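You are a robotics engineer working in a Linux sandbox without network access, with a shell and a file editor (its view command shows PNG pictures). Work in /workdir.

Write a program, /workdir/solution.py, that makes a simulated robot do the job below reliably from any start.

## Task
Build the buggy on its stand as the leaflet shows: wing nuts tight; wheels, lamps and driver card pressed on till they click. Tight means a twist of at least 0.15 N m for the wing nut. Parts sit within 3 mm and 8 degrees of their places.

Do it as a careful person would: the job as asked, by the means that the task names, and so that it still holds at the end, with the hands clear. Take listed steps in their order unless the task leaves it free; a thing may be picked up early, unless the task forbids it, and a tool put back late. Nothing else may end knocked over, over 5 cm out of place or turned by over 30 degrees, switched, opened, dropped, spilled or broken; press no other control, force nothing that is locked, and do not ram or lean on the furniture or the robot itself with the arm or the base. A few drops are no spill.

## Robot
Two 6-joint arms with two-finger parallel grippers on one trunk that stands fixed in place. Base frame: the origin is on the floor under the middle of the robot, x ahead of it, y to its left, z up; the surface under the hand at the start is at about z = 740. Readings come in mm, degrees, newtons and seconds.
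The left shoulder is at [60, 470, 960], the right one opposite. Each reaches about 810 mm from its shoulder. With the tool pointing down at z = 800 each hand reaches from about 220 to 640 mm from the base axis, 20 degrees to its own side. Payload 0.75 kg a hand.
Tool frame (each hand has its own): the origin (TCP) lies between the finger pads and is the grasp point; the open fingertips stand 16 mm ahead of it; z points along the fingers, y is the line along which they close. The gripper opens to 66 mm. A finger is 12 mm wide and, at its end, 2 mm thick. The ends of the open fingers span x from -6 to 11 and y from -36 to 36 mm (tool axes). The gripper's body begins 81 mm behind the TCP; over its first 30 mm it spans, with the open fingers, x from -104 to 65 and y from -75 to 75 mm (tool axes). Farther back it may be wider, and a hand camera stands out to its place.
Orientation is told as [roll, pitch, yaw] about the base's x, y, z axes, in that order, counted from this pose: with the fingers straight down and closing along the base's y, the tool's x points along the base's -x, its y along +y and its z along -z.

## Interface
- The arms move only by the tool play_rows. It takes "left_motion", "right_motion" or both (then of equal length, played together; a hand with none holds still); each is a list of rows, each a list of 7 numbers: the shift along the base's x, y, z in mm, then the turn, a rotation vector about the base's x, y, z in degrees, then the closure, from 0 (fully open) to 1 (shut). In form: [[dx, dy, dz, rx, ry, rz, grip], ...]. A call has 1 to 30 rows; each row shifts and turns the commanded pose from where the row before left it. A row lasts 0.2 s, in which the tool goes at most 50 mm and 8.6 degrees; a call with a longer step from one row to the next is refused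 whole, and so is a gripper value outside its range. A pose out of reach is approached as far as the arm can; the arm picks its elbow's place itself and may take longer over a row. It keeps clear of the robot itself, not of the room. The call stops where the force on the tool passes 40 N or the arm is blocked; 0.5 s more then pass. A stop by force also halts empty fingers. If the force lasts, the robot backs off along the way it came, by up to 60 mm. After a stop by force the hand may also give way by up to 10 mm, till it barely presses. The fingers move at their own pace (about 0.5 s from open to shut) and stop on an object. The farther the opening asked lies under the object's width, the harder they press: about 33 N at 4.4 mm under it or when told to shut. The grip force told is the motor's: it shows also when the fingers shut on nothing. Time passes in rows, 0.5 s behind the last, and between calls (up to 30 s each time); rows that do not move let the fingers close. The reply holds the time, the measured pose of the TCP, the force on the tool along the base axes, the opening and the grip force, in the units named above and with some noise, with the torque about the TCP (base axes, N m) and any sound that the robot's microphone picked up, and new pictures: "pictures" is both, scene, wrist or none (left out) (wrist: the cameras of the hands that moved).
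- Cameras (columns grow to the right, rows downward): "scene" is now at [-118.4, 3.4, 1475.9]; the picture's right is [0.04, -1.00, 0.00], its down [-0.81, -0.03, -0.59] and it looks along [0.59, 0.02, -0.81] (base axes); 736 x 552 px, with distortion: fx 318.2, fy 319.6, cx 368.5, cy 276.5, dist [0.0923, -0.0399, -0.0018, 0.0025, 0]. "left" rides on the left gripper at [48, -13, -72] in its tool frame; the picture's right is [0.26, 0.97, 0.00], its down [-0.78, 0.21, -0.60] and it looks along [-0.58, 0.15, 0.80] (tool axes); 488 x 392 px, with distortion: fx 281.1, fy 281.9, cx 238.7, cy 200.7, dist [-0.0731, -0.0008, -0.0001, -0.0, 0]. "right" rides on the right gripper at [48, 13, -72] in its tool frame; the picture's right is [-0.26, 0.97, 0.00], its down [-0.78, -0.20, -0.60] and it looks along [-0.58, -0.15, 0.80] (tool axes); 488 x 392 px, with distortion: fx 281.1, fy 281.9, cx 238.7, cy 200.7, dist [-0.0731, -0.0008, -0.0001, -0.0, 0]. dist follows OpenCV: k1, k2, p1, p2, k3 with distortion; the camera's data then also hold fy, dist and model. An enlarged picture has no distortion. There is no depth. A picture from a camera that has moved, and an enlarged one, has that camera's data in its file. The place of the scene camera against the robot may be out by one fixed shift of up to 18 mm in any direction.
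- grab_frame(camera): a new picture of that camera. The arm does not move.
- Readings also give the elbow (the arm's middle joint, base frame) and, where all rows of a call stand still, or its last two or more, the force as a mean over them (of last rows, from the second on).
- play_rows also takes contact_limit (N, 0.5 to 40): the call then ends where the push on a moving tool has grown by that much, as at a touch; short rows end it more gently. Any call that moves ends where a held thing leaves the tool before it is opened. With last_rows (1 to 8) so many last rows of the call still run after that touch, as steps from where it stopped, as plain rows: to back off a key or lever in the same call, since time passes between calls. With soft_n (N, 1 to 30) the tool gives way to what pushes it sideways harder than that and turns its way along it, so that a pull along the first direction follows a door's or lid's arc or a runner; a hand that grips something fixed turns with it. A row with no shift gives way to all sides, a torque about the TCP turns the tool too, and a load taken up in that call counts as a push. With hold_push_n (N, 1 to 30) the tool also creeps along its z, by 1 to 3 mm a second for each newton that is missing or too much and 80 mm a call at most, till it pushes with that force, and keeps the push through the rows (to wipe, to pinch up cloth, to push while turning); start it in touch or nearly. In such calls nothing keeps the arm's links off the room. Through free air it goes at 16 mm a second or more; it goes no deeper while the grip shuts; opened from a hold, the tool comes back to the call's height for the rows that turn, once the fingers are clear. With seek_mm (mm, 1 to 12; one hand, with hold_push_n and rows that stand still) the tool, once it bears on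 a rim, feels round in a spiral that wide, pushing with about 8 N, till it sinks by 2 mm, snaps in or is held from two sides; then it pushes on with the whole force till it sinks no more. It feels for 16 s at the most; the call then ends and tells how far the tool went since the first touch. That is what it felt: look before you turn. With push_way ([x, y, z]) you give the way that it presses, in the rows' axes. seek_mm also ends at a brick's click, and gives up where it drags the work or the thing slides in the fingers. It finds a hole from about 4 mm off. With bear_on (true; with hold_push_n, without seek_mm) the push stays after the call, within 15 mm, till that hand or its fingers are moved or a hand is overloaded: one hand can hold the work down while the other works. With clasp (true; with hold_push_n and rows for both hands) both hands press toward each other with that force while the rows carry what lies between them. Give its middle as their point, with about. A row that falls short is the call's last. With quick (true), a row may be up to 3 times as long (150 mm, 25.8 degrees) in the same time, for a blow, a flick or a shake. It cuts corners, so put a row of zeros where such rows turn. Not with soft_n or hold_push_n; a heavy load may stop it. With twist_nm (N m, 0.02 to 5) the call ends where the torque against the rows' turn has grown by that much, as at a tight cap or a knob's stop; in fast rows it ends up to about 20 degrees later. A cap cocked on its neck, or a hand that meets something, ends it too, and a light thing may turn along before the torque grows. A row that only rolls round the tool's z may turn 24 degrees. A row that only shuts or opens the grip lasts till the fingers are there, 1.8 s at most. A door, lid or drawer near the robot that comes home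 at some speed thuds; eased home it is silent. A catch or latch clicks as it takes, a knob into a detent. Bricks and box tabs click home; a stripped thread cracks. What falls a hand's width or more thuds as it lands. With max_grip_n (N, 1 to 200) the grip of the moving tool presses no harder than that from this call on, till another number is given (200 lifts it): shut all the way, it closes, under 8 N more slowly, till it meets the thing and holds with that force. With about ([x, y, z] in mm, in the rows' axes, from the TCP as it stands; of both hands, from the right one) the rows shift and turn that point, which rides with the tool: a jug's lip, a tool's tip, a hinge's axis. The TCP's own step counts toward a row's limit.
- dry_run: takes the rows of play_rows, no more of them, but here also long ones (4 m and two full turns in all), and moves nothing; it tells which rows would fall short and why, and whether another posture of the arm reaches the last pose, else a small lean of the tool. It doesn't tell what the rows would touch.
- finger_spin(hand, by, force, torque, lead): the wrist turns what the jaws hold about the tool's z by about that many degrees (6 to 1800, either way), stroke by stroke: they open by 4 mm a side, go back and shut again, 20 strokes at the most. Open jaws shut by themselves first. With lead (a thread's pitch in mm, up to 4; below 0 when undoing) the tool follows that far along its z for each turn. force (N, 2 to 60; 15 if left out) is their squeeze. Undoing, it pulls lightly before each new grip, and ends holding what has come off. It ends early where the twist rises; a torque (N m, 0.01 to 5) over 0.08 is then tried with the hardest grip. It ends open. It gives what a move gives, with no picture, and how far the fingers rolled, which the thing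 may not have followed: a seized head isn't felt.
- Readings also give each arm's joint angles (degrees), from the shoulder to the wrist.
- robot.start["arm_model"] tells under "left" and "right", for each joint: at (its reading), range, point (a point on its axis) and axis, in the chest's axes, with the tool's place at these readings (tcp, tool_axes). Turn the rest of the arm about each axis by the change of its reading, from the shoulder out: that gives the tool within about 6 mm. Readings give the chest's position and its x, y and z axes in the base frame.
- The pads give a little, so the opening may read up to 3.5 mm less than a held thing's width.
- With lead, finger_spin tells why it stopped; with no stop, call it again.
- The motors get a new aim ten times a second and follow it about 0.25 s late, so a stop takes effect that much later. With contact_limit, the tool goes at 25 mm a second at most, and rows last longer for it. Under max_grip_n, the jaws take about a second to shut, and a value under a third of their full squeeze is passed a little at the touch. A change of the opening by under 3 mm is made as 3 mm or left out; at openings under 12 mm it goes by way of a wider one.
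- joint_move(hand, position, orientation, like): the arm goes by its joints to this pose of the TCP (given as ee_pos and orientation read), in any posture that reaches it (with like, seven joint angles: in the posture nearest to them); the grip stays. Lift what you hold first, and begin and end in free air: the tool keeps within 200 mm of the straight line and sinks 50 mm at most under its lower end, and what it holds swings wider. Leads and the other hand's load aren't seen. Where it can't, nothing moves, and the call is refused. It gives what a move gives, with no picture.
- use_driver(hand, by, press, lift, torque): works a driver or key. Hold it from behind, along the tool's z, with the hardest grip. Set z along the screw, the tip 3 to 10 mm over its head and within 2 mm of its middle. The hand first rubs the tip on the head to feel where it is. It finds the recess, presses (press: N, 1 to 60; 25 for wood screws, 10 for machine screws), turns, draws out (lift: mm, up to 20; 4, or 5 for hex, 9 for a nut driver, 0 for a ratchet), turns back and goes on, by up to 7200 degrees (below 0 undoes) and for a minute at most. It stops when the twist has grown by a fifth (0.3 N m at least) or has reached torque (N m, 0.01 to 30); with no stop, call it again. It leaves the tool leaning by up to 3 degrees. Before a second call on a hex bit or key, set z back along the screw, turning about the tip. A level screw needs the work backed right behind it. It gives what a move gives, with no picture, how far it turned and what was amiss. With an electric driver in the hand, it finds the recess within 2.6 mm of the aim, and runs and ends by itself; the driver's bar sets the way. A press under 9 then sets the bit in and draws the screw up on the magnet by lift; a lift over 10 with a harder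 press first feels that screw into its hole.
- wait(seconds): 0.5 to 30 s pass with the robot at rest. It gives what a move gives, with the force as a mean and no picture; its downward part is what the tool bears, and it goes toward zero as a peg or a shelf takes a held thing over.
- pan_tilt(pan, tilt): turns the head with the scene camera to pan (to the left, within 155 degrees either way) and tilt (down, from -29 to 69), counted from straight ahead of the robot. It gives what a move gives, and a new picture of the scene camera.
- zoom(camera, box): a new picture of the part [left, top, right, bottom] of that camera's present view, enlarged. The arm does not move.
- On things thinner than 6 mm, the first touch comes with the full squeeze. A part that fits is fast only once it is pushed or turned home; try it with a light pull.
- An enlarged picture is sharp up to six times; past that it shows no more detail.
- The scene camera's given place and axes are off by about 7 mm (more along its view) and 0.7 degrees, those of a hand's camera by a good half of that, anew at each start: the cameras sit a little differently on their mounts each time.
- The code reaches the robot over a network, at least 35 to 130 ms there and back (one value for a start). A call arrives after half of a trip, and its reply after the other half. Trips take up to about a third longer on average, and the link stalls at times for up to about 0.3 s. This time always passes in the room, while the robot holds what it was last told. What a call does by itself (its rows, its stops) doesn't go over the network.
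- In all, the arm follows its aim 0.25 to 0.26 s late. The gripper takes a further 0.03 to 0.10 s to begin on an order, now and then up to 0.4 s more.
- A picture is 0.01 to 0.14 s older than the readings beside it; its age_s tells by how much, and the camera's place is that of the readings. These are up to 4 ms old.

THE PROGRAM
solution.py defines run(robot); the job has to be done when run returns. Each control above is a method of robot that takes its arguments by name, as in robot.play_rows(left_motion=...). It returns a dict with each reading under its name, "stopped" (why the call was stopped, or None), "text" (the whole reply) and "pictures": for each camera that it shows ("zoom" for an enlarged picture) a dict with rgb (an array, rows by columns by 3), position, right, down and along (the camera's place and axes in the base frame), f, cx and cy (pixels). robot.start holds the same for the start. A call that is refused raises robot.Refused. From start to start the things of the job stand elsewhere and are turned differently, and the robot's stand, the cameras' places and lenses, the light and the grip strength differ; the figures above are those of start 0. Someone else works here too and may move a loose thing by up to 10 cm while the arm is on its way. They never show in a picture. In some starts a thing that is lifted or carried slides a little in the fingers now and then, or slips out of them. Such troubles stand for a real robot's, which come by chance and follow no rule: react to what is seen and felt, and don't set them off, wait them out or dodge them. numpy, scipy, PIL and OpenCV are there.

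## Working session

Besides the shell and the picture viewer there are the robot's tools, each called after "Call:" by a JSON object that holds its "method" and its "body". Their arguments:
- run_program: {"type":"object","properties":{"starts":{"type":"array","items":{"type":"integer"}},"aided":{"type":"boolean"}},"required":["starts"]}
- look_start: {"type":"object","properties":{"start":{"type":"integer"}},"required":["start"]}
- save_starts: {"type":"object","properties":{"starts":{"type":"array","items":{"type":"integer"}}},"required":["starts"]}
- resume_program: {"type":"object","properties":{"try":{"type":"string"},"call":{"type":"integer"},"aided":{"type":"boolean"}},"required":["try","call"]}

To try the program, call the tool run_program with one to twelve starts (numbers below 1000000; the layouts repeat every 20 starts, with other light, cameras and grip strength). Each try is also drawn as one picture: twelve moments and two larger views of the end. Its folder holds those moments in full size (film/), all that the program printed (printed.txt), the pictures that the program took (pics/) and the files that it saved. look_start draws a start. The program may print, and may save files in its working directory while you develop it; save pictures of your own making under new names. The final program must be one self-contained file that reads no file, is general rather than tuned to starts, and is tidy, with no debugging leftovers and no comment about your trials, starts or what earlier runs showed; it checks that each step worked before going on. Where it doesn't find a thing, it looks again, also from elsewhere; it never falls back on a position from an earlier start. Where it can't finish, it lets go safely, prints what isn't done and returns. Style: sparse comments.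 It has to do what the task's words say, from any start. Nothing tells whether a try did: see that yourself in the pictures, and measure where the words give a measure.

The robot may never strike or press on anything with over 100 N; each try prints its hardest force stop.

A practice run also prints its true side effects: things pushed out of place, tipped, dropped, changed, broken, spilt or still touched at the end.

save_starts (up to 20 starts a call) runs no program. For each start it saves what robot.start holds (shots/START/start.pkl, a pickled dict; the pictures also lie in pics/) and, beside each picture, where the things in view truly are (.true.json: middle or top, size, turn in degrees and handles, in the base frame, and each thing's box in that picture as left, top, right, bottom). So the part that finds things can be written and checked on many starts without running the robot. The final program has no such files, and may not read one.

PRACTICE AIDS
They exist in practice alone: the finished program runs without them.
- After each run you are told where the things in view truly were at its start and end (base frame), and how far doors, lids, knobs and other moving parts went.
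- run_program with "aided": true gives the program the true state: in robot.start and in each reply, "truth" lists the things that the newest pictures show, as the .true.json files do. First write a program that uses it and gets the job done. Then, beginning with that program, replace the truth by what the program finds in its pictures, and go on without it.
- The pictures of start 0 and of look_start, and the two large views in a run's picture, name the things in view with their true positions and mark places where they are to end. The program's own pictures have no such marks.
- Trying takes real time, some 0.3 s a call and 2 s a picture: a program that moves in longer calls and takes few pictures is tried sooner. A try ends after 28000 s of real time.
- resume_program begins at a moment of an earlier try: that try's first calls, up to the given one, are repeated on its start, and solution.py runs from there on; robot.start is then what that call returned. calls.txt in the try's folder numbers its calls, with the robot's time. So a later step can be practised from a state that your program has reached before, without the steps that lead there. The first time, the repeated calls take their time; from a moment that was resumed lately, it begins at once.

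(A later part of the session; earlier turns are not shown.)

```bash
cd /workdir && cat src/50_find.py src/60_plan.py
```

```text
# ---------------------------------------------------------------- finding things

def tones(rgb):
    return np.log(np.asarray(rgb, np.float32) + np.float32(BLACK)) @ TONE.T.astype(np.float32)


def mosaic(pics):
    """One view from enlarged pictures that the same camera took without moving."""
    f = max(p['f'] for p in pics)
    spans = [(f / p['f'], vec(p['cx'], p['cy']), vec(*p['rgb'].shape[1::-1])) for p in pics]
    centre = np.max([c * k for k, c, _ in spans], 0)
    size = tuple(int(n) for n in centre + np.max([(wh - c) * k for k, c, wh in spans], 0))
    rgb, valid = np.zeros(size[::-1] + (3,), np.uint8), np.zeros(size[::-1], np.uint8)
    for p, (k, c, _) in zip(pics, spans):
        A = np.c_[np.eye(2) * k, centre - c * k]
        here = cv2.warpAffine(np.ones(p['rgb'].shape[:2], np.uint8), A, size, flags=cv2.INTER_NEAREST) > 0
        rgb[here] = cv2.warpAffine(np.ascontiguousarray(p['rgb']), A, size, borderMode=cv2.BORDER_REPLICATE)[here]
        valid[here] = 1
    view = View(dict(pics[0], rgb=rgb, f=f, cx=centre[0], cy=centre[1]))
    view.valid = valid
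    return view


def mat_pose(view):
    """The board's pose in the frame of the view, from the largest blue patch; None if there is no such patch."""
    tone = tones(view.smooth)
    blue = (tone[..., 1] < -0.2) & (np.abs(tone[..., 2]) < 0.25 * -tone[..., 1])
    blue = cv2.morphologyEx(blue.astype(np.uint8), cv2.MORPH_OPEN, np.ones((3, 3), np.uint8))
    outlines = cv2.findContours(blue, cv2.RETR_EXTERNAL, cv2.CHAIN_APPROX_SIMPLE)[0]
    if not outlines:
        return None
    P = view.on_level(max(outlines, key=cv2.contourArea)[:, 0].astype(float), MAT_HEIGHT)
    centre, size, yaw = cv2.minAreaRect(P[:, :2].astype(np.float32))
    if np.abs(np.sort(size) / (2 * MAT) - 1).max() > 0.15:
        return None
    return pose((*centre, MAT_HEIGHT), rot(Z * ((yaw + (90 if size[0] > size[1] else 0) + 90) % 180 - 90)))


def heights(things, xy, sign=1):
    """The level of the things' top (or, with sign -1, underside) at these places."""
    eye = vec(*xy.mean(0), sign * 1e6)
    rays = np.c_[xy, np.zeros(len(xy))] - eye
    rays /= np.linalg.norm(rays, axis=1)[:, None]
    return eye[2] + rays[:, 2] * cast(things, eye, rays)[0]


def lying(kind, rest, at, yaw):
    return pose(at, about_z(yaw)) @ kind.rests[rest]


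def settle(kind, T, things):
    """The pose in which a part let go near T comes to lie on the things, and whether it lies on one level."""
    centre = apply(T, kind.shape.solids[0].centre)
    rest = max(kind.rests, key=lambda R: R[2, :3] @ T[2, :3])
    up = T[:3, :3] @ rest[2, :3]
    T = motion(np.r_[0, 0, 0, unit(np.cross(up, Z)) * angle(up, Z)], centre) @ T
    T = shifted(T, -Z * apply(T, kind.shape.points)[:, 2].min())
    if kind is MAST and T[2, 2] > 0.9:
        return T, True
    t = np.arange(-kind.shape.radius, kind.shape.radius, 1.5)
    xy = np.stack(np.meshgrid(t, t), -1).reshape(-1, 2) + apply(T, kind.shape.centre)[:2]
    under = heights([(kind.shape, T)], xy, -1)
    xy, under = xy[under < 1e3], under[under < 1e3]
    floor = np.maximum(heights(things, xy), TABLE_Z)
    rise, arms = floor - under, xy - centre[:2]
    low = floor[under < 1.5]
    if np.ptp(low) < 0.5 and rise.max() < low.max() + 0.1:
        return shifted(T, Z * low.max()), True
    best = linprog([1, 0, 0], -np.c_[np.ones(len(xy)), arms], -rise, bounds=[(None, None), (-0.3, 0.3), (-0.3, 0.3)]).x
    return motion(np.r_[0, 0, best[0], best[2] / RAD, -best[1] / RAD, 0], centre * (1, 1, 0)) @ T, False


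def leeway(kind, level, shift, turn):
    """How a part at rest may differ from its pose."""
    tip = 2.0 if kind in (NUT, CARD, MAST) else 0.15
    return spread((shift, shift, 0.1), (tip, tip, turn)) if level else spread((shift, shift, 1.0), (2.5, 2.5, turn))


class Finder:
    """Tells parts in a view by their colours, against the things that are already known."""

    def __init__(self, view, known, near, radius):
        self.view, self.known, self.maps = view, list(known), {}
        scale = view.f / norm(view.T[:3, 3] - near)
        self.step = step = max(1, int(scale / 0.62))
        self.scale = scale / step
        self.tone = tones(view.smooth[::step, ::step])
        self.uv = np.stack(np.meshgrid(np.arange(0, view.w, step), np.arange(0, view.h, step)), -1).astype(float)
        size = self.tone.shape[:2]
        self.rays = view.rays(self.uv.reshape(-1, 2))
        self.depth, colour, who = cast(self.known, view.T[:3, 3], self.rays)
        colour[who < 0] = TABLE
        expect = tones(colour).reshape(*size, 3)
        seen = (view.valid[::step, ::step] > 0) & (who >= 0).reshape(size)
        self.floor = view.on_level(self.uv.reshape(-1, 2), 0).reshape(*size, 3)
        self.field = (self.rays[:, 2] < -0.2).reshape(size) & (np.linalg.norm(self.floor[..., :2] - near[:2], axis=-1) < radius)
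        flats = [seen & (np.abs(colour - c).sum(1) < 1).reshape(size) for c in (BLUE, TABLE)]
        off, rim = self.tone - expect, (np.abs(self.floor[..., :2]) < MAT + 45).all(-1)
        casts = [np.median(off[m & rim], 0) for m in flats if (m & rim).sum() > 200] or [np.zeros(3)]
        self.tone -= casts[-1]
        expect[flats[0]] += casts[0] - casts[-1]
        off = self.tone - expect
        plain = ((flats[0] | flats[1]) & (np.abs(off) < (0.4, 0.1, 0.07)).all(-1)).astype(np.float32)
        self.tone[..., 0] -= cv2.blur(off[..., 0] * plain, (61, 61)) / (cv2.blur(plain, (61, 61)) + 0.02)
        self.usual = np.zeros(size, np.float32)
        for shift in ((0, 0), (1, 0), (-1, 0), (0, 1), (0, -1)):
            off = self.tone - np.roll(expect, shift, (0, 1))
            shade = np.clip(-off[..., 0], 0, None)
            width = np.where(flats[0] | flats[1], 1.0, 2.0)
            misfit = (off[..., 1] ** 2 / (0.07 + 0.1 * shade) ** 2 + off[..., 2] ** 2 / 0.05 ** 2) / width ** 2
            light = 12 / width ** 2 * np.exp(-0.5 * (off[..., 0] / 0.07 / width) ** 2) + 0.4 * np.exp(-(shade / 0.8) ** 2) * (shade > 0)
            self.usual = np.maximum(self.usual, light * np.exp(-0.5 * misfit))
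        self.usual[~seen] = 1.0

    def likeness(self, colour):
        """For each pixel, the chance that it shows this colour and not what is known to be there."""
        key = tuple(colour)
        if key not in self.maps:
            want = tones(colour * 0.85)
            width = vec(0.38, 0.1, 0.06) + vec(0, 0.2, 0.14) * norm(want[1:])
            self.maps[key] = np.exp((self.tone - want) ** 2 @ (-0.5 / width ** 2).astype(np.float32))
        return self.maps[key] / (self.maps[key] + self.usual + 0.04)

    def stencil(self, kind, T):
        """Points on the seen side of a part, with their colours, and points just outside its outline."""
        eye, centre, r = self.view.T[:3, 3], apply(T, kind.shape.centre), kind.shape.radius + 5
        ahead = unit(centre - eye)
        u = unit(np.cross(ahead, self.view.T[:3, 0]))
        gap = max(1.2, r / 22)
        t = np.arange(-r, r, gap)
        plane = (centre + t[:, None, None] * u + t[:, None] * np.cross(ahead, u)).reshape(-1, 3)
        rays = (plane - eye) / np.linalg.norm(plane - eye, axis=1)[:, None]
        dist, colour, who = cast([(kind.shape, T)], eye, rays, shade=0)
        away = cv2.distanceTransform((who < 0).reshape(len(t), -1).astype(np.uint8), cv2.DIST_L2, 3).ravel() * gap
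        inner, outer = np.nonzero((who == 0) & (colour.max(1) > 30))[0], np.nonzero((away > 2) & (away < 2.3 + 1.3 * gap))[0]
        inner, outer = [i[np.linspace(0, len(i) - 1, min(n, len(i))).astype(int)] for i, n in ((inner, 80), (outer, 50))]
        return eye + rays[inner] * dist[inner, None], colour[inner], plane[outer]

    def layers(self, kind):
        colours = np.unique([s.colour for s in kind.shape.solids if s.colour.max() > 30], axis=0)
        stack = np.array([self.likeness(c) for c in colours])
        blend = np.minimum(1, stack.sum(0))
        return colours, np.concatenate([0.88 * stack + 0.12 * blend, [1 - blend]])

    def match(self, layers, inner, colour, outer):
        """How well stencils, given as points in the world, lie on the picture: 1 at best."""
        colours, stack = layers
        which = np.r_[np.abs(colour[:, None] - colours).sum(2).argmin(1), np.full(outer.shape[-2], len(colours))]
        uv = np.rint(self.view.project(np.concatenate([inner, outer], -2))[0] / self.step).astype(int)
        value = stack[which, np.clip(uv[..., 1], 0, stack.shape[1] - 1), np.clip(uv[..., 0], 0, stack.shape[2] - 1)]
        members = which[:, None] == np.arange(len(stack))
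        counts = members.sum(0)
        means = value @ members / np.maximum(counts, 1)
        return np.exp(np.log(0.05 + means[..., :-1]) @ counts[:-1] / max(len(colour), 1)) * (0.25 + 0.75 * means[..., -1] ** 2)

    def spots(self, kind, layers, count):
        """Pixels where the body of such a part may be."""
        reach = (np.abs(self.floor[..., :2]) < MAT + (130, 200)).all(-1) & (self.floor[..., 0] > -MAT[0] - 55)
        reach &= self.field & ((self.floor[..., 0] < MAT[0] + 35) | (np.abs(self.floor[..., 1]) > 270))
        r = int(kind.shape.radius * self.scale)
        colours, stack = layers
        share = (self.stencil(kind, kind.rests[-1])[1][:, None] == colours).all(2).mean(0)
        tint = np.exp(sum(w * np.log(cv2.blur(layer, (r | 1,) * 2) + 0.01) for w, layer in zip(share, stack)))
        tint = cv2.GaussianBlur((tint * cv2.blur(stack[-1], (4 * r | 1,) * 2) ** 3).astype(np.float32), (0, 0), r / 4) * reach
        size = np.sort(kind.shape.his[0] - kind.shape.los[0])[1] * self.scale
        body, found = cv2.blur(1 - stack[-1], (int(0.6 * size) | 1,) * 2), []
        body[(self.uv / self.step % max(1, round(size / 7))).any(-1)] = 0
        for _ in range(count + 7):
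            away = np.linalg.norm(self.uv - self.uv.reshape(-1, 2)[tint.argmax()], axis=-1) / self.step
            here = (away < r + 2) & (body > 0.3) & reach
            found.append(self.uv[here][np.argsort(-body[here])[:150]])
            tint[away < r + 2] = 0
        return np.concatenate(found)

    def guesses(self, kind, layers, uv):
        """The likeliest poses for a part of this kind, best first."""
        found, eye = [], self.view.T[:3, 3]
        for rest, R in enumerate(kind.rests):
            height = apply(R, kind.shape.solids[0].centre)[2]
            floor = np.maximum(heights(self.known[:1], self.view.on_level(uv, height)[:, :2]), TABLE_Z).clip(max=0)
            at = self.view.on_level(uv, height + floor) - Z * height
            if kind is MAST and R[2, 2] > 0.9:
                at = MAST_HOLDER[None]
            bearing = np.arctan2(at[:, 1] - eye[1], at[:, 0] - eye[0])
            middle = np.argsort(bearing)[len(at) // 2]
            spins = Rotation.from_rotvec(np.outer(bearing[middle] - bearing, Z)).as_matrix()
            upright = [S for S in kind.twins if R[2, :3] @ S[:3, :3] @ R[2, :3] > 0.99]
            for yaw in np.arange(0, 360 / len(upright), 15 if kind.shape.radius < 40 else 7.5):
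                inner, colour, outer = self.stencil(kind, lying(kind, rest, at[middle], yaw))
                value = self.match(layers, (inner - at[middle]) @ spins + at[:, None], colour,
                                   (outer - at[middle]) @ spins + at[:, None])
                for _ in range(5):
                    i = value.argmax()
                    found.append((value[i], rest, at[i], yaw + (bearing[i] - bearing[middle]) / RAD))
                    value[np.linalg.norm(at - at[i], axis=1) < 14] = 0
        found.sort(key=lambda g: -g[0])
        return [(v, lying(kind, rest, at, yaw)) for v, rest, at, yaw in found if v > max(0.15, 0.4 * found[0][0])]

    def judge(self, kind, layers, T):
        """How sure it is that a part lies near T, and the pose that fits best."""
        eye = self.view.T[:3, 3]
        steps = np.linspace(-1, 1, 17)
        for size in (0.3, 0.3, 0.12):
            S, level = settle(kind, T, self.known)
            old, new = apply(T, kind.shape.centre), apply(S, kind.shape.centre)
            centre = old + (old - eye) * (new[2] - old[2]) / (old[2] - eye[2])
            T = shifted(S, centre - new)
            inner, colour, outer = self.stencil(kind, T)
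            best, reach = np.zeros(3), size * (kind.shape.radius + 5)
            for way in [vec(*a[:2] * reach, 0) for a in T[:3, :3].T if abs(a[2]) < 0.8] + [Z * 10]:
                moves = best + np.outer(steps, way)
                spins = Rotation.from_rotvec(np.outer(-moves[:, 2] * RAD, Z)).as_matrix()
                at = centre + moves[:, None] * (1, 1, 0)
                value = self.match(layers, (inner - centre) @ spins + at, colour, (outer - centre) @ spins + at)
                best = moves[(value - 0.01 * steps ** 2).argmax()]
            T = motion(vec(*best[:2], 0, 0, 0, best[2]), centre) @ T
        T, level = settle(kind, T, self.known)
        fit = track([self.view], [(kind.shape, T)], self.known, apply(T, kind.shape.centre), leeway(kind, level, 1.5, 5), 120)
        T = fit.M @ T
        return math.sqrt(self.match(layers, *self.stencil(kind, T)) * (0.2 + 0.8 * fit.quality)), T

    def take(self, kind, T):
        """Counts a found part among the known things."""
        self.known.append((kind.shape, T))
        covered = cast([(kind.shape, T)], self.view.T[:3, 3], self.rays)[2].reshape(self.usual.shape) == 0
        self.usual[cv2.dilate(covered.astype(np.uint8), np.ones((3, 3), np.uint8)) > 0] = 8

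    def find(self, kind, count):
        """The poses of up to `count` parts of this kind, the surest first."""
        layers = self.layers(kind)
        uv = self.spots(kind, layers, count)
        guesses = self.guesses(kind, layers, uv) if len(uv) else []
        judged, apart = [], max(14.0, 0.7 * kind.shape.radius)
        while guesses and len(judged) < count + 3:
            spot = apply(guesses[0][1], kind.shape.centre)
            here = [norm(apply(T, kind.shape.centre) - spot) < apart for _, T in guesses]
            rivals = []
            for (value, T), same in zip(guesses, here):
                if same and value > 0.65 * guesses[0][0] and len(rivals) < 6 and all(kind.turn(T, U) > 20 for U in rivals):
                    rivals.append(T)
            judged.append(max((self.judge(kind, layers, T) for T in rivals), key=lambda j: j[0]))
            guesses = [g for g, same in zip(guesses, here) if not same]
        found = []
        self.last = getattr(self, 'last', [])  #dev
        for sure, T in sorted(judged, key=lambda j: -j[0]):
            if len(found) < count and sure > 0.45 and all(norm(apply(T, kind.shape.centre) - apply(U, kind.shape.centre)) > apart for U in found):
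                self.take(kind, T)
                found.append(T)
                self.last.append((kind.name, sure))  #dev
            elif sure > 0.42: self.last.append(('_', sure))  #dev
        return found
# ---------------------------------------------------------------- planning

# What stands round the board: the leaflet, the cloth and the wall; and the robot's own trunk, in the base frame.
ROOM = Shape([box(200, 400, -290, 290, TABLE_Z, 320, WHITE), box(130, 400, -650, -450, TABLE_Z, 50, TEAL),
              box(-400, 500, 670, 800, TABLE_Z, 800, WHITE)])
TRUNK = Shape([box(-300, 180, -650, 650, 700, 835, DARK)] + [rod((60, 470 * s), 85, 835, 1000, DARK) for s in BOTH])
REGRASP = 5.0


class Grasps:
    """All the ways to pinch a kind of part: tool poses in the part's frame, widths and costs."""
    made = {}

    def __init__(self, kind):
        poses, widths, costs = [], [], []
        for point, axis, width, past in kind.pinches:
            first = unit(np.cross(axis, X if abs(axis[2]) > 0.9 else Z))
            for y in (axis, -axis):
                for R in turns(axis, 7.5):
                    R = np.array([np.cross(y, R @ first), y, R @ first]).T
                    G = pose(point - R @ (TIP - Z * past), R)
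                    if clearance(apply(G, hand_points(width + 1)), [(kind.shape, np.eye(4))], HAND_SLACK * 0.3) > 0:
                        aside = norm(point - kind.shape.solids[0].centre) / kind.shape.radius
                        poses.append(G)
                        widths.append(width)
                        costs.append(2.0 * aside ** 2 + 4.0 * (np.abs(axis).max() < 0.99 and kind is not MAST) + (0 if kind.axis is None else 1.0 * (R[:, 2] @ kind.axis) ** 2))
        self.G, self.width, self.cost = np.array(poses), np.array(widths), np.array(costs)

    @classmethod
    def of(cls, kind):
        if kind not in cls.made:
            cls.made[kind] = cls(kind)
        return cls.made[kind]


def strain(arm, T):
    """How awkward these tool poses are for an arm: infinite where it cannot take them."""
    q, d = inverse(arm.side, arm.board @ T)
    sight = -(T[..., 2, :3] @ unit(TIP - LENS))
    cost = (np.maximum(d - 545, 0) / 24) ** 2 + (np.maximum(0.8 - sight, 0) / 0.2) ** 2 + 1.5 * (1 + T[..., 2, 2])
    cost += (np.maximum(25 - q[..., 4], 0) / 8) ** 2 + (np.maximum(abs(q[..., 5]) - 110, 0) / 50) ** 2
    return np.where(within(q, d, vec(6, 6, 6, 20, 6, 17), 597), cost, np.inf)


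def off_ground(T, floor):
    """Whether the fingertips and the palm's corners stay over a flat."""
    corners = np.r_[PALM.points, [(x, y, 16) for x in (-1, 9) for y in (-5, 5)]]
    return (T[..., 2, :3] @ corners.T + T[..., 2, 3:]).min(-1) > floor


class Stance:
    """A tool pose at a part, with the opening and the way by which the empty fingers come or go."""

    def __init__(self, T, opening, back, room):
        self.T, self.opening, self.back, self.room = T, opening, back, room


def stance(arm, T, width, own, things, way=None, travel=8.0):
    """The roomiest stance at tool pose T, or None. The part, held, moves `travel` against `way` from there."""
    def room(U, opening, against):
        return clearance(apply(U, hand_points(opening)), against, HAND_SLACK, 4)

    carried = shifted(T, -travel * (-Z if way is None else way))
    least = min(room(T, width + 5, things), 4 if way is None else room(carried, width + 1, things))
    if least < 0.7 or not np.isfinite(strain(arm, carried)):
        return None
    for opening in (min(width + 16, WIDE), min(width + 10, WIDE), width + 5):
        if opening > width + 5 and room(T, opening, things) < least - 0.7:
            continue
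        for back in (Z, unit(Z - T[:3, 2]), -T[:3, 2]):
            if all(room(shifted(T, back * d), opening, things + own) > 1.0 for d in (7, 16, 30)):
                return Stance(T, opening, back, least)
    return None


class Leg:
    """One carry: the arm takes the part as at `take` and leaves it at the pose `to` as at `leave`."""

    def __init__(self, arm, width, take, leave, to, last, cost):
        self.arm, self.width, self.take, self.leave, self.to, self.last, self.cost = arm, width, take, leave, to, last, cost


def free_spots(kind, things):
    """Poses in which a part can be set down on the mat."""
    spots = [vec(x, y, 0) for x, ys in ((-133, (0, 60, 130, 210, 300)), (-60, (95, 180, 280, 370)), (20, (110, 190, 270)))
             for y in {s * y for y in ys for s in BOTH}]
    found = []
    for rest, R in enumerate(kind.rests[:kind.steady]):
        upright = [S for S in kind.twins if R[2, :3] @ S[:3, :3] @ R[2, :3] > 0.99]
        outline = apply(R, kind.outline)
        outline = outline[outline[:, 2] < outline[:, 2].min() + 12] * (1, 1, 0) + Z * 6
        for at in spots:
            roomy = clearance((at + Z * 6)[None], things, 0, 99) > kind.shape.radius + 12
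            for yaw in np.arange(0, 360 / len(upright), 15):
                P = apply(pose(at, about_z(yaw)), outline)
                if (np.abs(P[:, :2]) < MAT - 3).all() and (roomy or clearance(P, things) > 5.9):
                    found.append(lying(kind, rest, at, yaw))
    return np.array(found).reshape(-1, 4, 4)


def plan(kind, start, goals, way, travel, arms, things, grasps=None, shun=lambda arm, T, node: 0):
    """The first leg of the easiest way to bring a part from `start` to one of the goals, by regrasps if need be.

    With `grasps`, the part is in the first arm's hand in that one way.
    """
    table = Grasps.of(kind)
    G, width, extra = table.G, table.width, table.cost
    if grasps is not None:
        G, width, extra = np.r_[G, [grasps[0]]], np.r_[width, grasps[1]], np.r_[extra, 0]
    places, rows = [], []

    def add(poses, nodes, floor):
        poses, nodes = np.repeat(poses, len(kind.twins), 0) @ np.tile(kind.twins, (len(poses), 1, 1)), np.repeat(nodes, len(kind.twins))
        levels, group = np.unique(poses[:, 2].round(3), axis=0, return_inverse=True)
        for j in range(len(levels)):
            i = np.nonzero(group == j)[0]
            k = np.nonzero(off_ground(poses[i[0]] @ G, floor))[0]
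            T = poses[i, None] @ G[k]
            for a, arm in enumerate(arms):
                cost = strain(arm, T) + extra[k] / 2
                ii, kk = np.nonzero(np.isfinite(cost))
                rows.append(np.c_[len(places) + i[ii], nodes[i[ii]], a * len(G) + k[kk], cost[ii, kk]])
        places.extend(poses)

    seen = {}

    def check(row):
        place, node, (a, k) = places[int(row[0])], int(row[1]), divmod(int(row[2]), len(G))
        T = place @ G[k]
        key = (a, node, *T[:3].round(1).ravel())
        if key not in seen:
            seen[key] = stance(arms[a], T, width[k], [(kind.shape, place)], things, *((way, travel + 3) if node == 1 else ()))
        return seen[key]

    add(np.array(goals), np.ones(len(goals)), 0)
    if grasps is None:
        add(start[None], np.zeros(1), TABLE_Z)
    else:
        rows.append(np.array([[0, 0, len(G) - 1, 0]]))
    best = None
    for regrasps in (False, True):
        if regrasps:
            spots = free_spots(kind, things)
            add(spots, np.arange(len(spots)) + 2, 1.0)
        E = np.concatenate(rows)
        node, key, cost = E[:, 1].astype(int), E[:, 2].astype(int), E[:, 3].copy()
        cost[node > 1] += REGRASP / 2
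        checked = (node == 0) & (grasps is not None)
        while True:
            path, total = cheapest(node, key, cost)
            todo = [i for i in path if not checked[i]]
            if not todo or (best and total >= best.cost):
                break
            alike = [np.nonzero((node == node[i]) & ~checked & (np.abs(cost - cost[i]) < 1e-6))[0] for i in todo]
            for i in np.unique(np.concatenate(alike)):
                s, checked[i] = check(E[i]), True
                cost[i] += np.inf if s is None else 0.35 * (4 - s.room) ** 1.5 + shun(arms[key[i] // len(G)], s.T, node[i])
        if path and not todo and (best is None or total < best.cost):
            a, k = divmod(key[path[0]], len(G))
            take = None if grasps is not None else check(E[path[0]])
            best = Leg(arms[a], width[k], take, check(E[path[1]]), places[int(E[path[1], 0])], len(path) == 2, total)
            best.info = [(arms[key[i] // len(G)].name[0], round(cost[i], 1), E[i]) for i in path], places, G  #dev
        if best and best.cost < REGRASP + 3:
            break
    return best


def cheapest(node, key, cost):
    """The cheapest chain of entries from node 0 to node 1; entries with the same key are joined by a carry."""
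    value = np.full(max(node.max(initial=0), 1) + 1, np.inf)
    value[1] = 0
    for _ in range(3 if len(value) > 2 else 1):
        onward = np.full(key.max(initial=0) + 1, np.inf)
        landing = np.where(node > 0, cost + value[node], np.inf)
        np.minimum.at(onward, key, landing)
        leaving = cost + onward[key]
        value[:] = np.inf
        np.minimum.at(value, node, leaving)
        value[1] = 0
    path, at = [], 0
    while at != 1 and np.isfinite(value[0]) and len(path) < 6:
        i = np.where(node == at, leaving, np.inf).argmin()
        j = np.where(key == key[i], landing, np.inf).argmin()
        path, at = path + [i, j], node[j]
    return path, value[0]
```

```bash
cd /workdir && cat src/70_arm.py src/75_cell.py
```

```text
# ---------------------------------------------------------------- the arms

class Trouble(Exception):
    """A step cannot go on as it was planned."""


class Bearings:
    """A Kalman filter for the board's pose and for what each arm's readings miss."""
    ARM = np.r_[1.2, 1.2, 1.5, 2.5, 2.5, 2.5, 3, 3, 4, 0.7, 0.7, 0.7, 0.5, 1.2, 0.4, 2, 2, 2]
    DRIFT = vec(0.5, 0.5, 0.5, 0.15, 0.15, 0.15)

    def __init__(self, board):
        self.start, self.x = board, np.zeros(54)
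        self.P = np.diag(np.r_[10, 10, 6, 0.5, 0.5, 1, self.ARM, self.DRIFT, self.ARM, self.DRIFT] ** 2)

    def own(self, side):
        return np.arange(24) + (6 if side > 0 else 30)

    def board(self, x=None):
        return motion((self.x if x is None else x)[:6], self.start[:3, 3]) @ self.start

    def tool(self, side, q, x=None):
        """The true tool pose on the board at these joint readings."""
        e = (self.x if x is None else x)[self.own(side)]
        upper, fore = math.sin((q[1] + CROOK) * RAD), math.sin((q[1] + q[2]) * RAD)
        sag = np.r_[0, e[12] * (upper + 0.6 * fore - 1), e[13] * (fore - 0.9), e[14] * forward(side, q)[1][2, 3:5] / RAD / HAND, 0]
        T = shifted(forward(side, q + e[:6] + sag)[0], e[15:18]) @ pose(e[6:9], rot(e[9:12]))
        return inv(self.board(x)) @ motion(e[18:], T[:3, 3]) @ T

    def drift(self, side, way):
        """Forgets the local part of an arm's error as its joints travel."""
        i, keep = self.own(side)[18:], math.exp(-way / 30)
        self.x[i] *= keep
        self.P[i] *= keep
        self.P[:, i] *= keep
        self.P[i, i] += (1 - keep ** 2) * self.DRIFT ** 2

    def jolt(self, shift):
        self.P[[0, 1, 5], [0, 1, 5]] += vec(shift, shift, shift / 5) ** 2

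    def doubt(self, side, q, about):
        """How the tool's pose about a point depends on the state, and its covariance."""
        T, H = self.tool(side, q), np.zeros((6, 54))
        for i in np.r_[:6, self.own(side)]:
            H[:, i] = between(T, self.tool(side, q, self.x + 0.01 * np.eye(54)[i]), about) / 0.01
        return H, H @ self.P @ H.T

    def learn(self, H, before, change, after):
        gain = self.P @ H.T @ np.linalg.inv(before)
        self.x += gain @ change
        self.P += gain @ (after - before) @ gain.T


class Play:
    """Each joint rests anywhere within its band round its aim less its lead; both are learnt as the arm moves."""
    SCATTER = vec(0.06, 0.14, 0.12, 0.05, 0.06, 0.1)

    def __init__(self, side):
        self.side, self.x = side, vec(0, 0, 0, 0, 0, 0, 0.31, 0.76, 0.45, 0.1, 0.1, 0.3)
        self.P = np.diag(vec(0.08, 0.25, 0.15, 0.08, 0.1, 0.1, 0.06, 0.15, 0.1, 0.04, 0.04, 0.08) ** 2)

    @property
    def band(self):
        return np.maximum(self.x[6:], 0.03)

    def lead(self, q):
        upper, fore = math.sin((q[1] + CROOK) * RAD), math.sin((q[1] + q[2]) * RAD)
        return self.x[:6] - vec(0, 0.83 * upper + 0.5 * fore, 0.52 * fore, 0, 0, 0)

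    def rest(self, q, aim):
        middle = aim - self.lead(q)
        return np.clip(q, middle - self.band, middle + self.band)

    def aims(self, q, aim, path):
        """The aims that lead the joints from q through a path."""
        found = []
        for goal in path:
            share = np.clip((goal - q) / self.SCATTER, -1, 1)
            aim = goal + (aim - q) * (1 - abs(share)) + self.lead(goal) * abs(share) + self.band * share
            q = self.rest(q, aim)
            found.append(aim)
        return found

    def learn(self, before, aims, after):
        q, way, gone, edge = before, np.zeros(6), np.zeros(6), aims[-1].copy()
        for aim in aims:
            step = self.rest(q, aim) - q
            moved = abs(step) > 1e-6
            gone = np.where(step * way < 0, 0, gone) + abs(step)
            q, way, edge = q + step, np.where(moved, np.sign(step), way), np.where(moved, aim, edge)
        self.P[:6, :6] += np.diag(self.SCATTER ** 2) * min(1.5, 0.03 + 0.04 * norm((after - before)[:5]))
        i = np.nonzero(gone > 2 * self.SCATTER)[0]
        H = np.c_[np.eye(6), np.diag(way)][i]
        # The arm's own solution for a pose is a little off in its turn.
        S = 0.18 * np.linalg.inv(forward(self.side, after)[1])[i, 3:]
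        C = np.linalg.inv(H @ self.P @ H.T + S @ S.T + np.diag(self.SCATTER[i] ** 2))
        miss = (edge - after - self.lead(after) - way * self.band)[i]
        gain = self.P @ H.T @ C / max(1, miss @ C @ miss / 20)
        self.x += gain @ miss
        self.P -= gain @ H @ self.P


def line(A, B, pace, turn=6.0):
    """Poses from A to B, in steps of no more than `pace` mm and `turn` degrees."""
    d = between(A, B)
    n = int(max(norm(d[:3]) / pace, norm(d[3:]) / turn)) + 1
    return [motion(d * (k + 1) / n, A[:3, 3]) @ A for k in range(n)]


class Arm:
    """One arm with its gripper and camera. Tool poses are true poses on the board unless they are readings or aims."""

    def __init__(self, cell, name, side):
        self.cell, self.name, self.side, self.play = cell, name, side, Play(side)
        self.aim = self.q = self.mount = self.part = self.grasp = self.braced = None
        self.closure, self.width, self.synced, self.parked = 0.0, 0.0, False, False

    def hear(self, reply):
        angles = Rotation.from_euler('xyz', reply[self.name + '_orientation'], degrees=True)
        self.read = pose(reply[self.name + '_ee_pos'], angles.as_matrix() @ DOWN)
        q = inverse(self.side, self.read)[0]
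        if self.q is not None and self.cell.bearings:
            self.cell.bearings.drift(self.side, norm((q - self.q) * (1, 1, 1, 1, 1, 0.3)))
        self.q, self.opening = q, reply[self.name + '_grip_width']
        self.force, self.moment = vec(*reply[self.name + '_contact_force']), vec(*reply[self.name + '_moment'])

    @property
    def board(self):
        return self.cell.bearings.board()

    @property
    def tool(self):
        return self.cell.bearings.tool(self.side, self.q)

    @property
    def load(self):
        """The pose of the part in the hand."""
        return self.tool @ inv(self.grasp)

    def joints(self, T):
        """The joint readings at which the tool is at T."""
        read = self.board @ T
        for _ in range(3):
            q = inverse(self.side, read)[0]
            read = forward(self.side, q)[0] @ inv(self.cell.bearings.tool(self.side, q)) @ T
        return inverse(self.side, read)[0]

    def body(self, T=None):
        """The hand, and what it holds, as things."""
        T = self.tool if T is None else T
        held = [(self.part.kind.shape, T @ inv(self.grasp))] if self.part else []
        return finger_things(T, max(self.opening, self.width if self.part else 0)) + held

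    def send(self, aims, free=True, turn=8.4, **options):
        """Plays rows through these aims. Returns the reason for a stop, if there was one."""
        poses = [self.aim]
        for T in aims:
            poses += line(poses[-1], T, 48, turn)
        for k in range(0, len(poses) - 1, 30):
            piece, before = poses[k:k + 31], self.q
            rows = [[*map(float, between(A, B)), self.closure] for A, B in zip(piece, piece[1:])]
            reply = self.cell.call('play_rows', pictures='none', **{self.name + '_motion': rows}, **options)
            self.aim, self.parked = piece[-1], False
            dev.move(self, before, piece, free, options)  #dev
            if reply['stopped']:
                self.aim, self.synced = self.read, False
            if self.part and self.opening < self.width - 5.5:
                part, self.part = self.part, None
                part.T = self.tool @ inv(self.grasp)
                raise Trouble(f'the {part.kind.name} slipped out of the fingers')
            if reply['stopped']:
                return reply['stopped']
            if free:
                self.play.learn(before, list(inverse(self.side, np.array(piece[1:]))[0]), self.q)
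        return None

    def follow(self, path, **options):
        aims = self.play.aims(self.q, inverse(self.side, self.aim)[0], path)
        return self.send([forward(self.side, np.clip(q, *LIMITS.T - vec(2, -2)[:, None]))[0] for q in aims], **options)

    def sync(self):
        """Gives the arm a known aim, near where it stands."""
        if not self.synced:
            self.aim = forward(self.side, self.q + self.play.lead(self.q))[0]
            angles = Rotation.from_matrix(self.aim[:3, :3] @ DOWN).as_euler('xyz', degrees=True)
            self.cell.call('joint_move', hand=self.name, position=self.aim[:3, 3].tolist(), orientation=angles.tolist())
            self.synced = True

    def glide(self, *goals, pace=12.0, **options):
        """Goes straight through these poses."""
        poses = [self.tool]
        for T in goals:
            poses += line(poses[-1], T, pace)
        return self.follow([self.joints(T) for T in poses[1:]], **options)

    def steps(self, corners):
        path = []
        for a, b in zip(corners, corners[1:]):
            d = forward(self.side, (a + b) / 2)[1] @ (b - a)
            n = math.ceil(max(norm(d[:3]) / 40, norm(d[3:]) / 7.2, 1e-6))
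            path += [a + (b - a) * (k + 1) / n for k in range(n)]
        return path

    def route(self, goal, things):
        """Joint readings from here to a goal, as high over the things as need be."""
        points = hand_points(max(self.opening, WIDE * (1 - self.closure)))[::2]
        if self.part:
            points = np.r_[points, apply(inv(self.grasp), self.part.kind.outline)]

        def room(q):
            return clearance(apply(self.cell.bearings.tool(self.side, q), points), things, 0, 22)

        best, first, last = None, room(self.q), room(goal)
        for lift in (0, 4, 8, 13, 19, 26):
            up = vec(0, -lift, 0, 0, lift, 0)
            path = self.steps([self.q, np.clip(self.q + up, *LIMITS.T), np.clip(goal + up, *LIMITS.T), goal])
            gone = np.cumsum([norm((forward(self.side, b)[1] @ (b - a)) * (1, 1, 1, 2, 2, 2)) for a, b in zip([self.q] + path, path)])
            want = np.minimum(21, np.minimum(first - 1 + 0.2 * gone, last - 1 + 0.2 * (gone[-1] - gone)))
            short = max(w - room(q) for w, q in zip(want, path))
            if best is None or short < best[0] - 1:
                best = short, path
            if short <= 0:
                break
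        return best[1]

    def travel(self, T):
        """Goes to a pose in free air, clear of everything on the way."""
        other = self.cell.other(self)
        if not other.parked and not other.part and other.braced is None:
            other.park()
        self.go(self.joints(T))

    def go(self, goal):
        self.sync()
        other = self.cell.other(self)
        if self.cell.bearings:
            path = self.route(goal, self.cell.obstacles() + other.body() + [(PALM, other.tool)])
        else:
            path = self.steps([self.q, goal])
        before = ([self.q] + path)[-2]
        stopped = self.follow(path[:-1] + [before + (goal - before) * k for k in (0.6, 0.9, 1)])
        if stopped:
            raise Trouble(f'the {self.name} arm was stopped: {stopped}')

    def park(self):
        self.go(inverse(self.side, pose((330, 490 * self.side, 1030), DOWN))[0])
        self.parked = True

    def slant(self, at, way, side=1):
        """A way to come to a point, near `way`, on which none of the three big joints stands still or turns back."""
        out = unit((at - apply(inv(self.board), vec(60, 470 * self.side, 960))) * (1, 1, 0))
        axes = np.array([-Z, out, side * np.cross(Z, out)])
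        shares = axes @ way
        slant = np.where(abs(shares) < 0.4, 0.4, shares) @ axes
        return slant / (slant @ way)

    def onward(self, shift, slant):
        """The nearest to a shift that the arm can make with no big joint turning back from its way along the slant."""
        B = self.tool[:3, :3] @ self.read[:3, :3].T @ np.linalg.inv(np.linalg.inv(forward(self.side, self.q)[1])[:3, :3])
        B = B * np.sign(np.linalg.solve(B, slant))
        return B @ nnls(B, shift)[0]

    def creep(self, *shifts, **options):
        """Shifts the aim without turning it, which the arm follows best."""
        R = self.read[:3, :3] @ self.tool[:3, :3].T
        return self.send([shifted(self.aim, R @ d) for d in shifts], **options)

    def roll(self, degrees):
        count = int(abs(degrees) / 22) + 1
        return self.send([self.aim @ pose(R=about_z(degrees * (k + 1) / count)) for k in range(count)], False, 24)

    def push(self, force, at):
        """Winds the soft joints up so that the hand, which touches something, pushes with that force at a point."""
        if self.braced is None:
            self.braced = inverse(self.side, self.aim)[0]
        R = self.read[:3, :3] @ self.tool[:3, :3].T
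        force, lever = R @ force, R @ (at - self.tool[:3, 3])
        J = forward(self.side, self.q)[1]
        torques = (J[:3].T @ force / RAD + J[3:].T @ np.cross(lever, force)) / 1000
        return self.send([forward(self.side, self.braced + torques / STIFFNESS)[0]], free=False)

    def relax(self):
        if self.braced is not None:
            aim, self.braced = forward(self.side, self.braced)[0], None
            if self.synced:
                self.send([aim], free=False)

    def rise(self, height=70.0):
        """Lifts the hand straight up out of the things."""
        self.relax()
        short = height - apply(self.tool, TIP)[2]
        if short > 0:
            self.glide(shifted(self.tool, Z * short), pace=8)

    def settle(self, T, back, tolerance=1.1):
        """Brings the fingertips, which have come in against `back`, to their place at T."""
        for _ in range(4):
            off = apply(T, TIP) - apply(self.tool, TIP)
            if norm(off) < tolerance:
                return
            if norm(np.cross(off, back)) < 0.7 * tolerance and off @ back < 0:
                self.creep(-back * norm(off))
            else:
                self.glide(T)

    def grip(self, opening):
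        self.closure = float(np.clip(1 - opening / WIDE, 0, 1))
        parked = self.parked
        self.send([self.aim], free=False)
        self.parked = parked

    def picture(self):
        pic = self.cell.call('zoom', camera=self.name, box=[0, 0, *self.frame])['pictures']['zoom']
        return View(pic, self.tool @ self.mount)

    def calibrate(self, pic):
        """Finds where the camera sits on the hand, from the fingers in its picture."""
        self.frame = pic['rgb'].shape[1::-1]
        self.mount = inv(self.read) @ camera_pose(pic)
        view, fingers = View(pic, self.mount), finger_things(np.eye(4), self.opening)
        fit = track([view], fingers, [], self.mount[:3, 3], spread(4, 0.6))
        dev.note('mount', self.name, between(np.eye(4), fit.M, self.mount[:3, 3]), fit.quality)  #dev
        if fit.quality > 0.5:
            self.mount = inv(fit.M) @ self.mount

    def look(self):
        """Takes a picture, and learns from the board in it where the hand is."""
        cell, bearings = self.cell, self.cell.bearings
        view = self.picture()
        bearings.drift(self.side, 1.5)
        about = view.T[:3, 3].copy()
        calm, rng, best = bearings.P.copy(), np.random.default_rng(0), None
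        for trial, jolt in enumerate((0, 0, 0, 3, 3, 8, 8, 0, 0, 8)):
            bearings.P = calm.copy()
            bearings.jolt(jolt)
            H, doubt = bearings.doubt(self.side, self.q, about)
            fit = track([view], cell.fixed(), cell.things()[2:] + self.body(), about, np.linalg.cholesky(doubt),
                        z=rng.normal(size=6) * (trial > 0))
            if best is None or fit.quality > best[0].quality + 0.05:
                best = fit, H, doubt, bearings.P
            if fit.quality > 0.45 or fit.points < 40:
                break
        fit, H, doubt, P = best
        dev.note('look', self.name, -between(np.eye(4), fit.M, about), np.sqrt(np.diag(doubt)), fit.quality, fit.points, trial)  #dev
        view.sure = fit.quality > 0.33 and fit.points >= 40
        bearings.P = P if view.sure else calm
        if view.sure:
            bearings.learn(H, doubt, between(view.T, inv(fit.M) @ view.T), fit.cov)
            view.T = self.tool @ self.mount
        return view
# ---------------------------------------------------------------- the workplace

KINDS = [MOTOR, WHEEL, BAR, CARD, LAMP, MAST, BATTERY, BUMPER, NUT]


class Part:
    def __init__(self, kind, T):
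        self.kind, self.T, self.seat = kind, T, None


class Cell:
    """The robot, and what is known of the things before it."""

    def __init__(self, robot):
        self.robot, self.bearings, self.chassis = robot, None, ON_STAND
        self.parts, self.seats, self.clicks, self.failures = [], make_seats(), 0, []
        self.arms = [Arm(self, 'left', 1), Arm(self, 'right', -1)]
        for arm in self.arms:
            arm.hear(robot.start)
            arm.calibrate(robot.start['pictures'][arm.name])

    def call(self, name, **args):
        try:
            reply = getattr(self.robot, name)(**args)
        except self.robot.Refused as refusal:
            dev.count(None)  #dev
            raise Trouble(f'{name} was refused: {refusal}')
        dev.count(reply)  #dev
        self.clicks += any(word in str(reply.get('heard')) for word in ('snap', 'click'))
        if 'left_ee_pos' in reply:
            self.reply = reply  #dev
            for arm in self.arms:
                arm.hear(reply)
        return reply

    def other(self, arm):
        return self.arms[arm is self.arms[0]]

    def fixed(self):
        return [(BOARD, np.eye(4)), (CHASSIS, self.chassis)]

    def things(self, but=None):
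        held = [but] + [arm.part for arm in self.arms]
        return self.fixed() + [(p.kind.shape, p.T) for p in self.parts if p not in held]

    def obstacles(self, but=None):
        return self.things(but) + [(ROOM, np.eye(4)), (TRUNK, inv(self.bearings.board()))]

    def loose(self, kind):
        return [p for p in self.parts if p.kind is kind and not p.seat]

    def overview(self):
        """A sharp view of the whole board from the head, with both arms out of the way."""
        for arm in self.arms:
            if not arm.parked:
                arm.park()
        for pan, tilt in ((3, 48), (-8, 42), (12, 54)):
            pic = self.call('pan_tilt', pan=pan, tilt=tilt)['pictures']['scene']
            whole = View(pic)
            board = mat_pose(whole)
            if board is not None:
                break
        else:
            raise Trouble('the mat is not to be seen')
        uv = whole.project(apply(board, [(x, y, z) for x, z in ((-225, -9), (215, 90)) for y in (-560, 580)]))[0]
        lo, hi = np.maximum(uv.min(0), 0), np.minimum(uv.max(0), (whole.w, whole.h))
        size = vec(4 / 3, 1) * max(hi[1] - lo[1], (hi[0] - lo[0]) / 3.8)
        boxes = [np.r_[x, lo[1], x + size[0], min(lo[1] + size[1], whole.h)] for x in np.linspace(lo[0], hi[0] - size[0], 3)]
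        view = mosaic([self.call('zoom', camera='scene', box=[int(n) for n in b])['pictures']['zoom'] for b in boxes])
        camera, view.T = view.T, inv(board) @ view.T
        for prior in (spread(6, (0.8, 0.8, 0.6)), spread(2, 0.3)):
            view.T = inv(track([view], self.fixed(), [], vec(0, 0, 0), prior, 900).M) @ view.T
        self.bearings = self.bearings or Bearings(camera @ inv(view.T))
        return view

    def survey(self):
        """Finds the loose parts anew."""
        view = self.overview()
        self.parts = [p for p in self.parts if p.seat]
        finder = Finder(view, self.things())
        for kind in KINDS:
            wanted = sum(s.kind is kind and not s.part for s in self.seats)
            found = finder.find(kind, wanted) if wanted else []
            if 0 < len(found) < wanted:
                found += finder.find(kind, wanted - len(found))
            self.parts += [Part(kind, T) for T in found]
        dev.snap(view, self.things()[2:], self.fixed(), 'survey')  #dev

    def vantage(self, arm, point, far):
        """An easy tool pose from which the hand's camera sees a point at that distance, and its cost."""
        towards = point - inv(arm.board)[:3] @ vec(60, 470 * arm.side, 960, 1)
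        bearing, sight = math.atan2(towards[1], towards[0]) / RAD, unit(TIP + Z * 25 - arm.mount[:3, 3])
        found = []
        for yaw in (bearing, bearing - 45, bearing + 45):
            for lean in (0, 15, 30, 45, 60):
                for roll in (0, 45, -45, 90, -90, 160):
                    R = about_z(yaw) @ about_y(-lean) @ DOWN @ about_z(roll)
                    T = pose(point - R @ (arm.mount[:3, 3] + sight * far), R)
                    found.append((float(strain(arm, T)) + norm(between(arm.tool, T)[3:]) / 150, len(found), T))
        for cost, _, T in sorted(found):
            if np.isfinite(cost) and clearance(apply(T, hand_points(WIDE)), self.obstacles(), 0, 20) > 15:
                return T, cost
        return None, np.inf

    def orient(self, arm):
        """Lets an arm find its bearings by the chassis."""
        for far in (260, 200, 320):
            T = self.vantage(arm, apply(self.chassis, vec(-40, 0, 0)), far)[0]
            if T is not None:
                arm.travel(T)
                if arm.look().sure and arm.look().sure:
                    return
        raise Trouble(f'the {arm.name} hand does not see the chassis')
```

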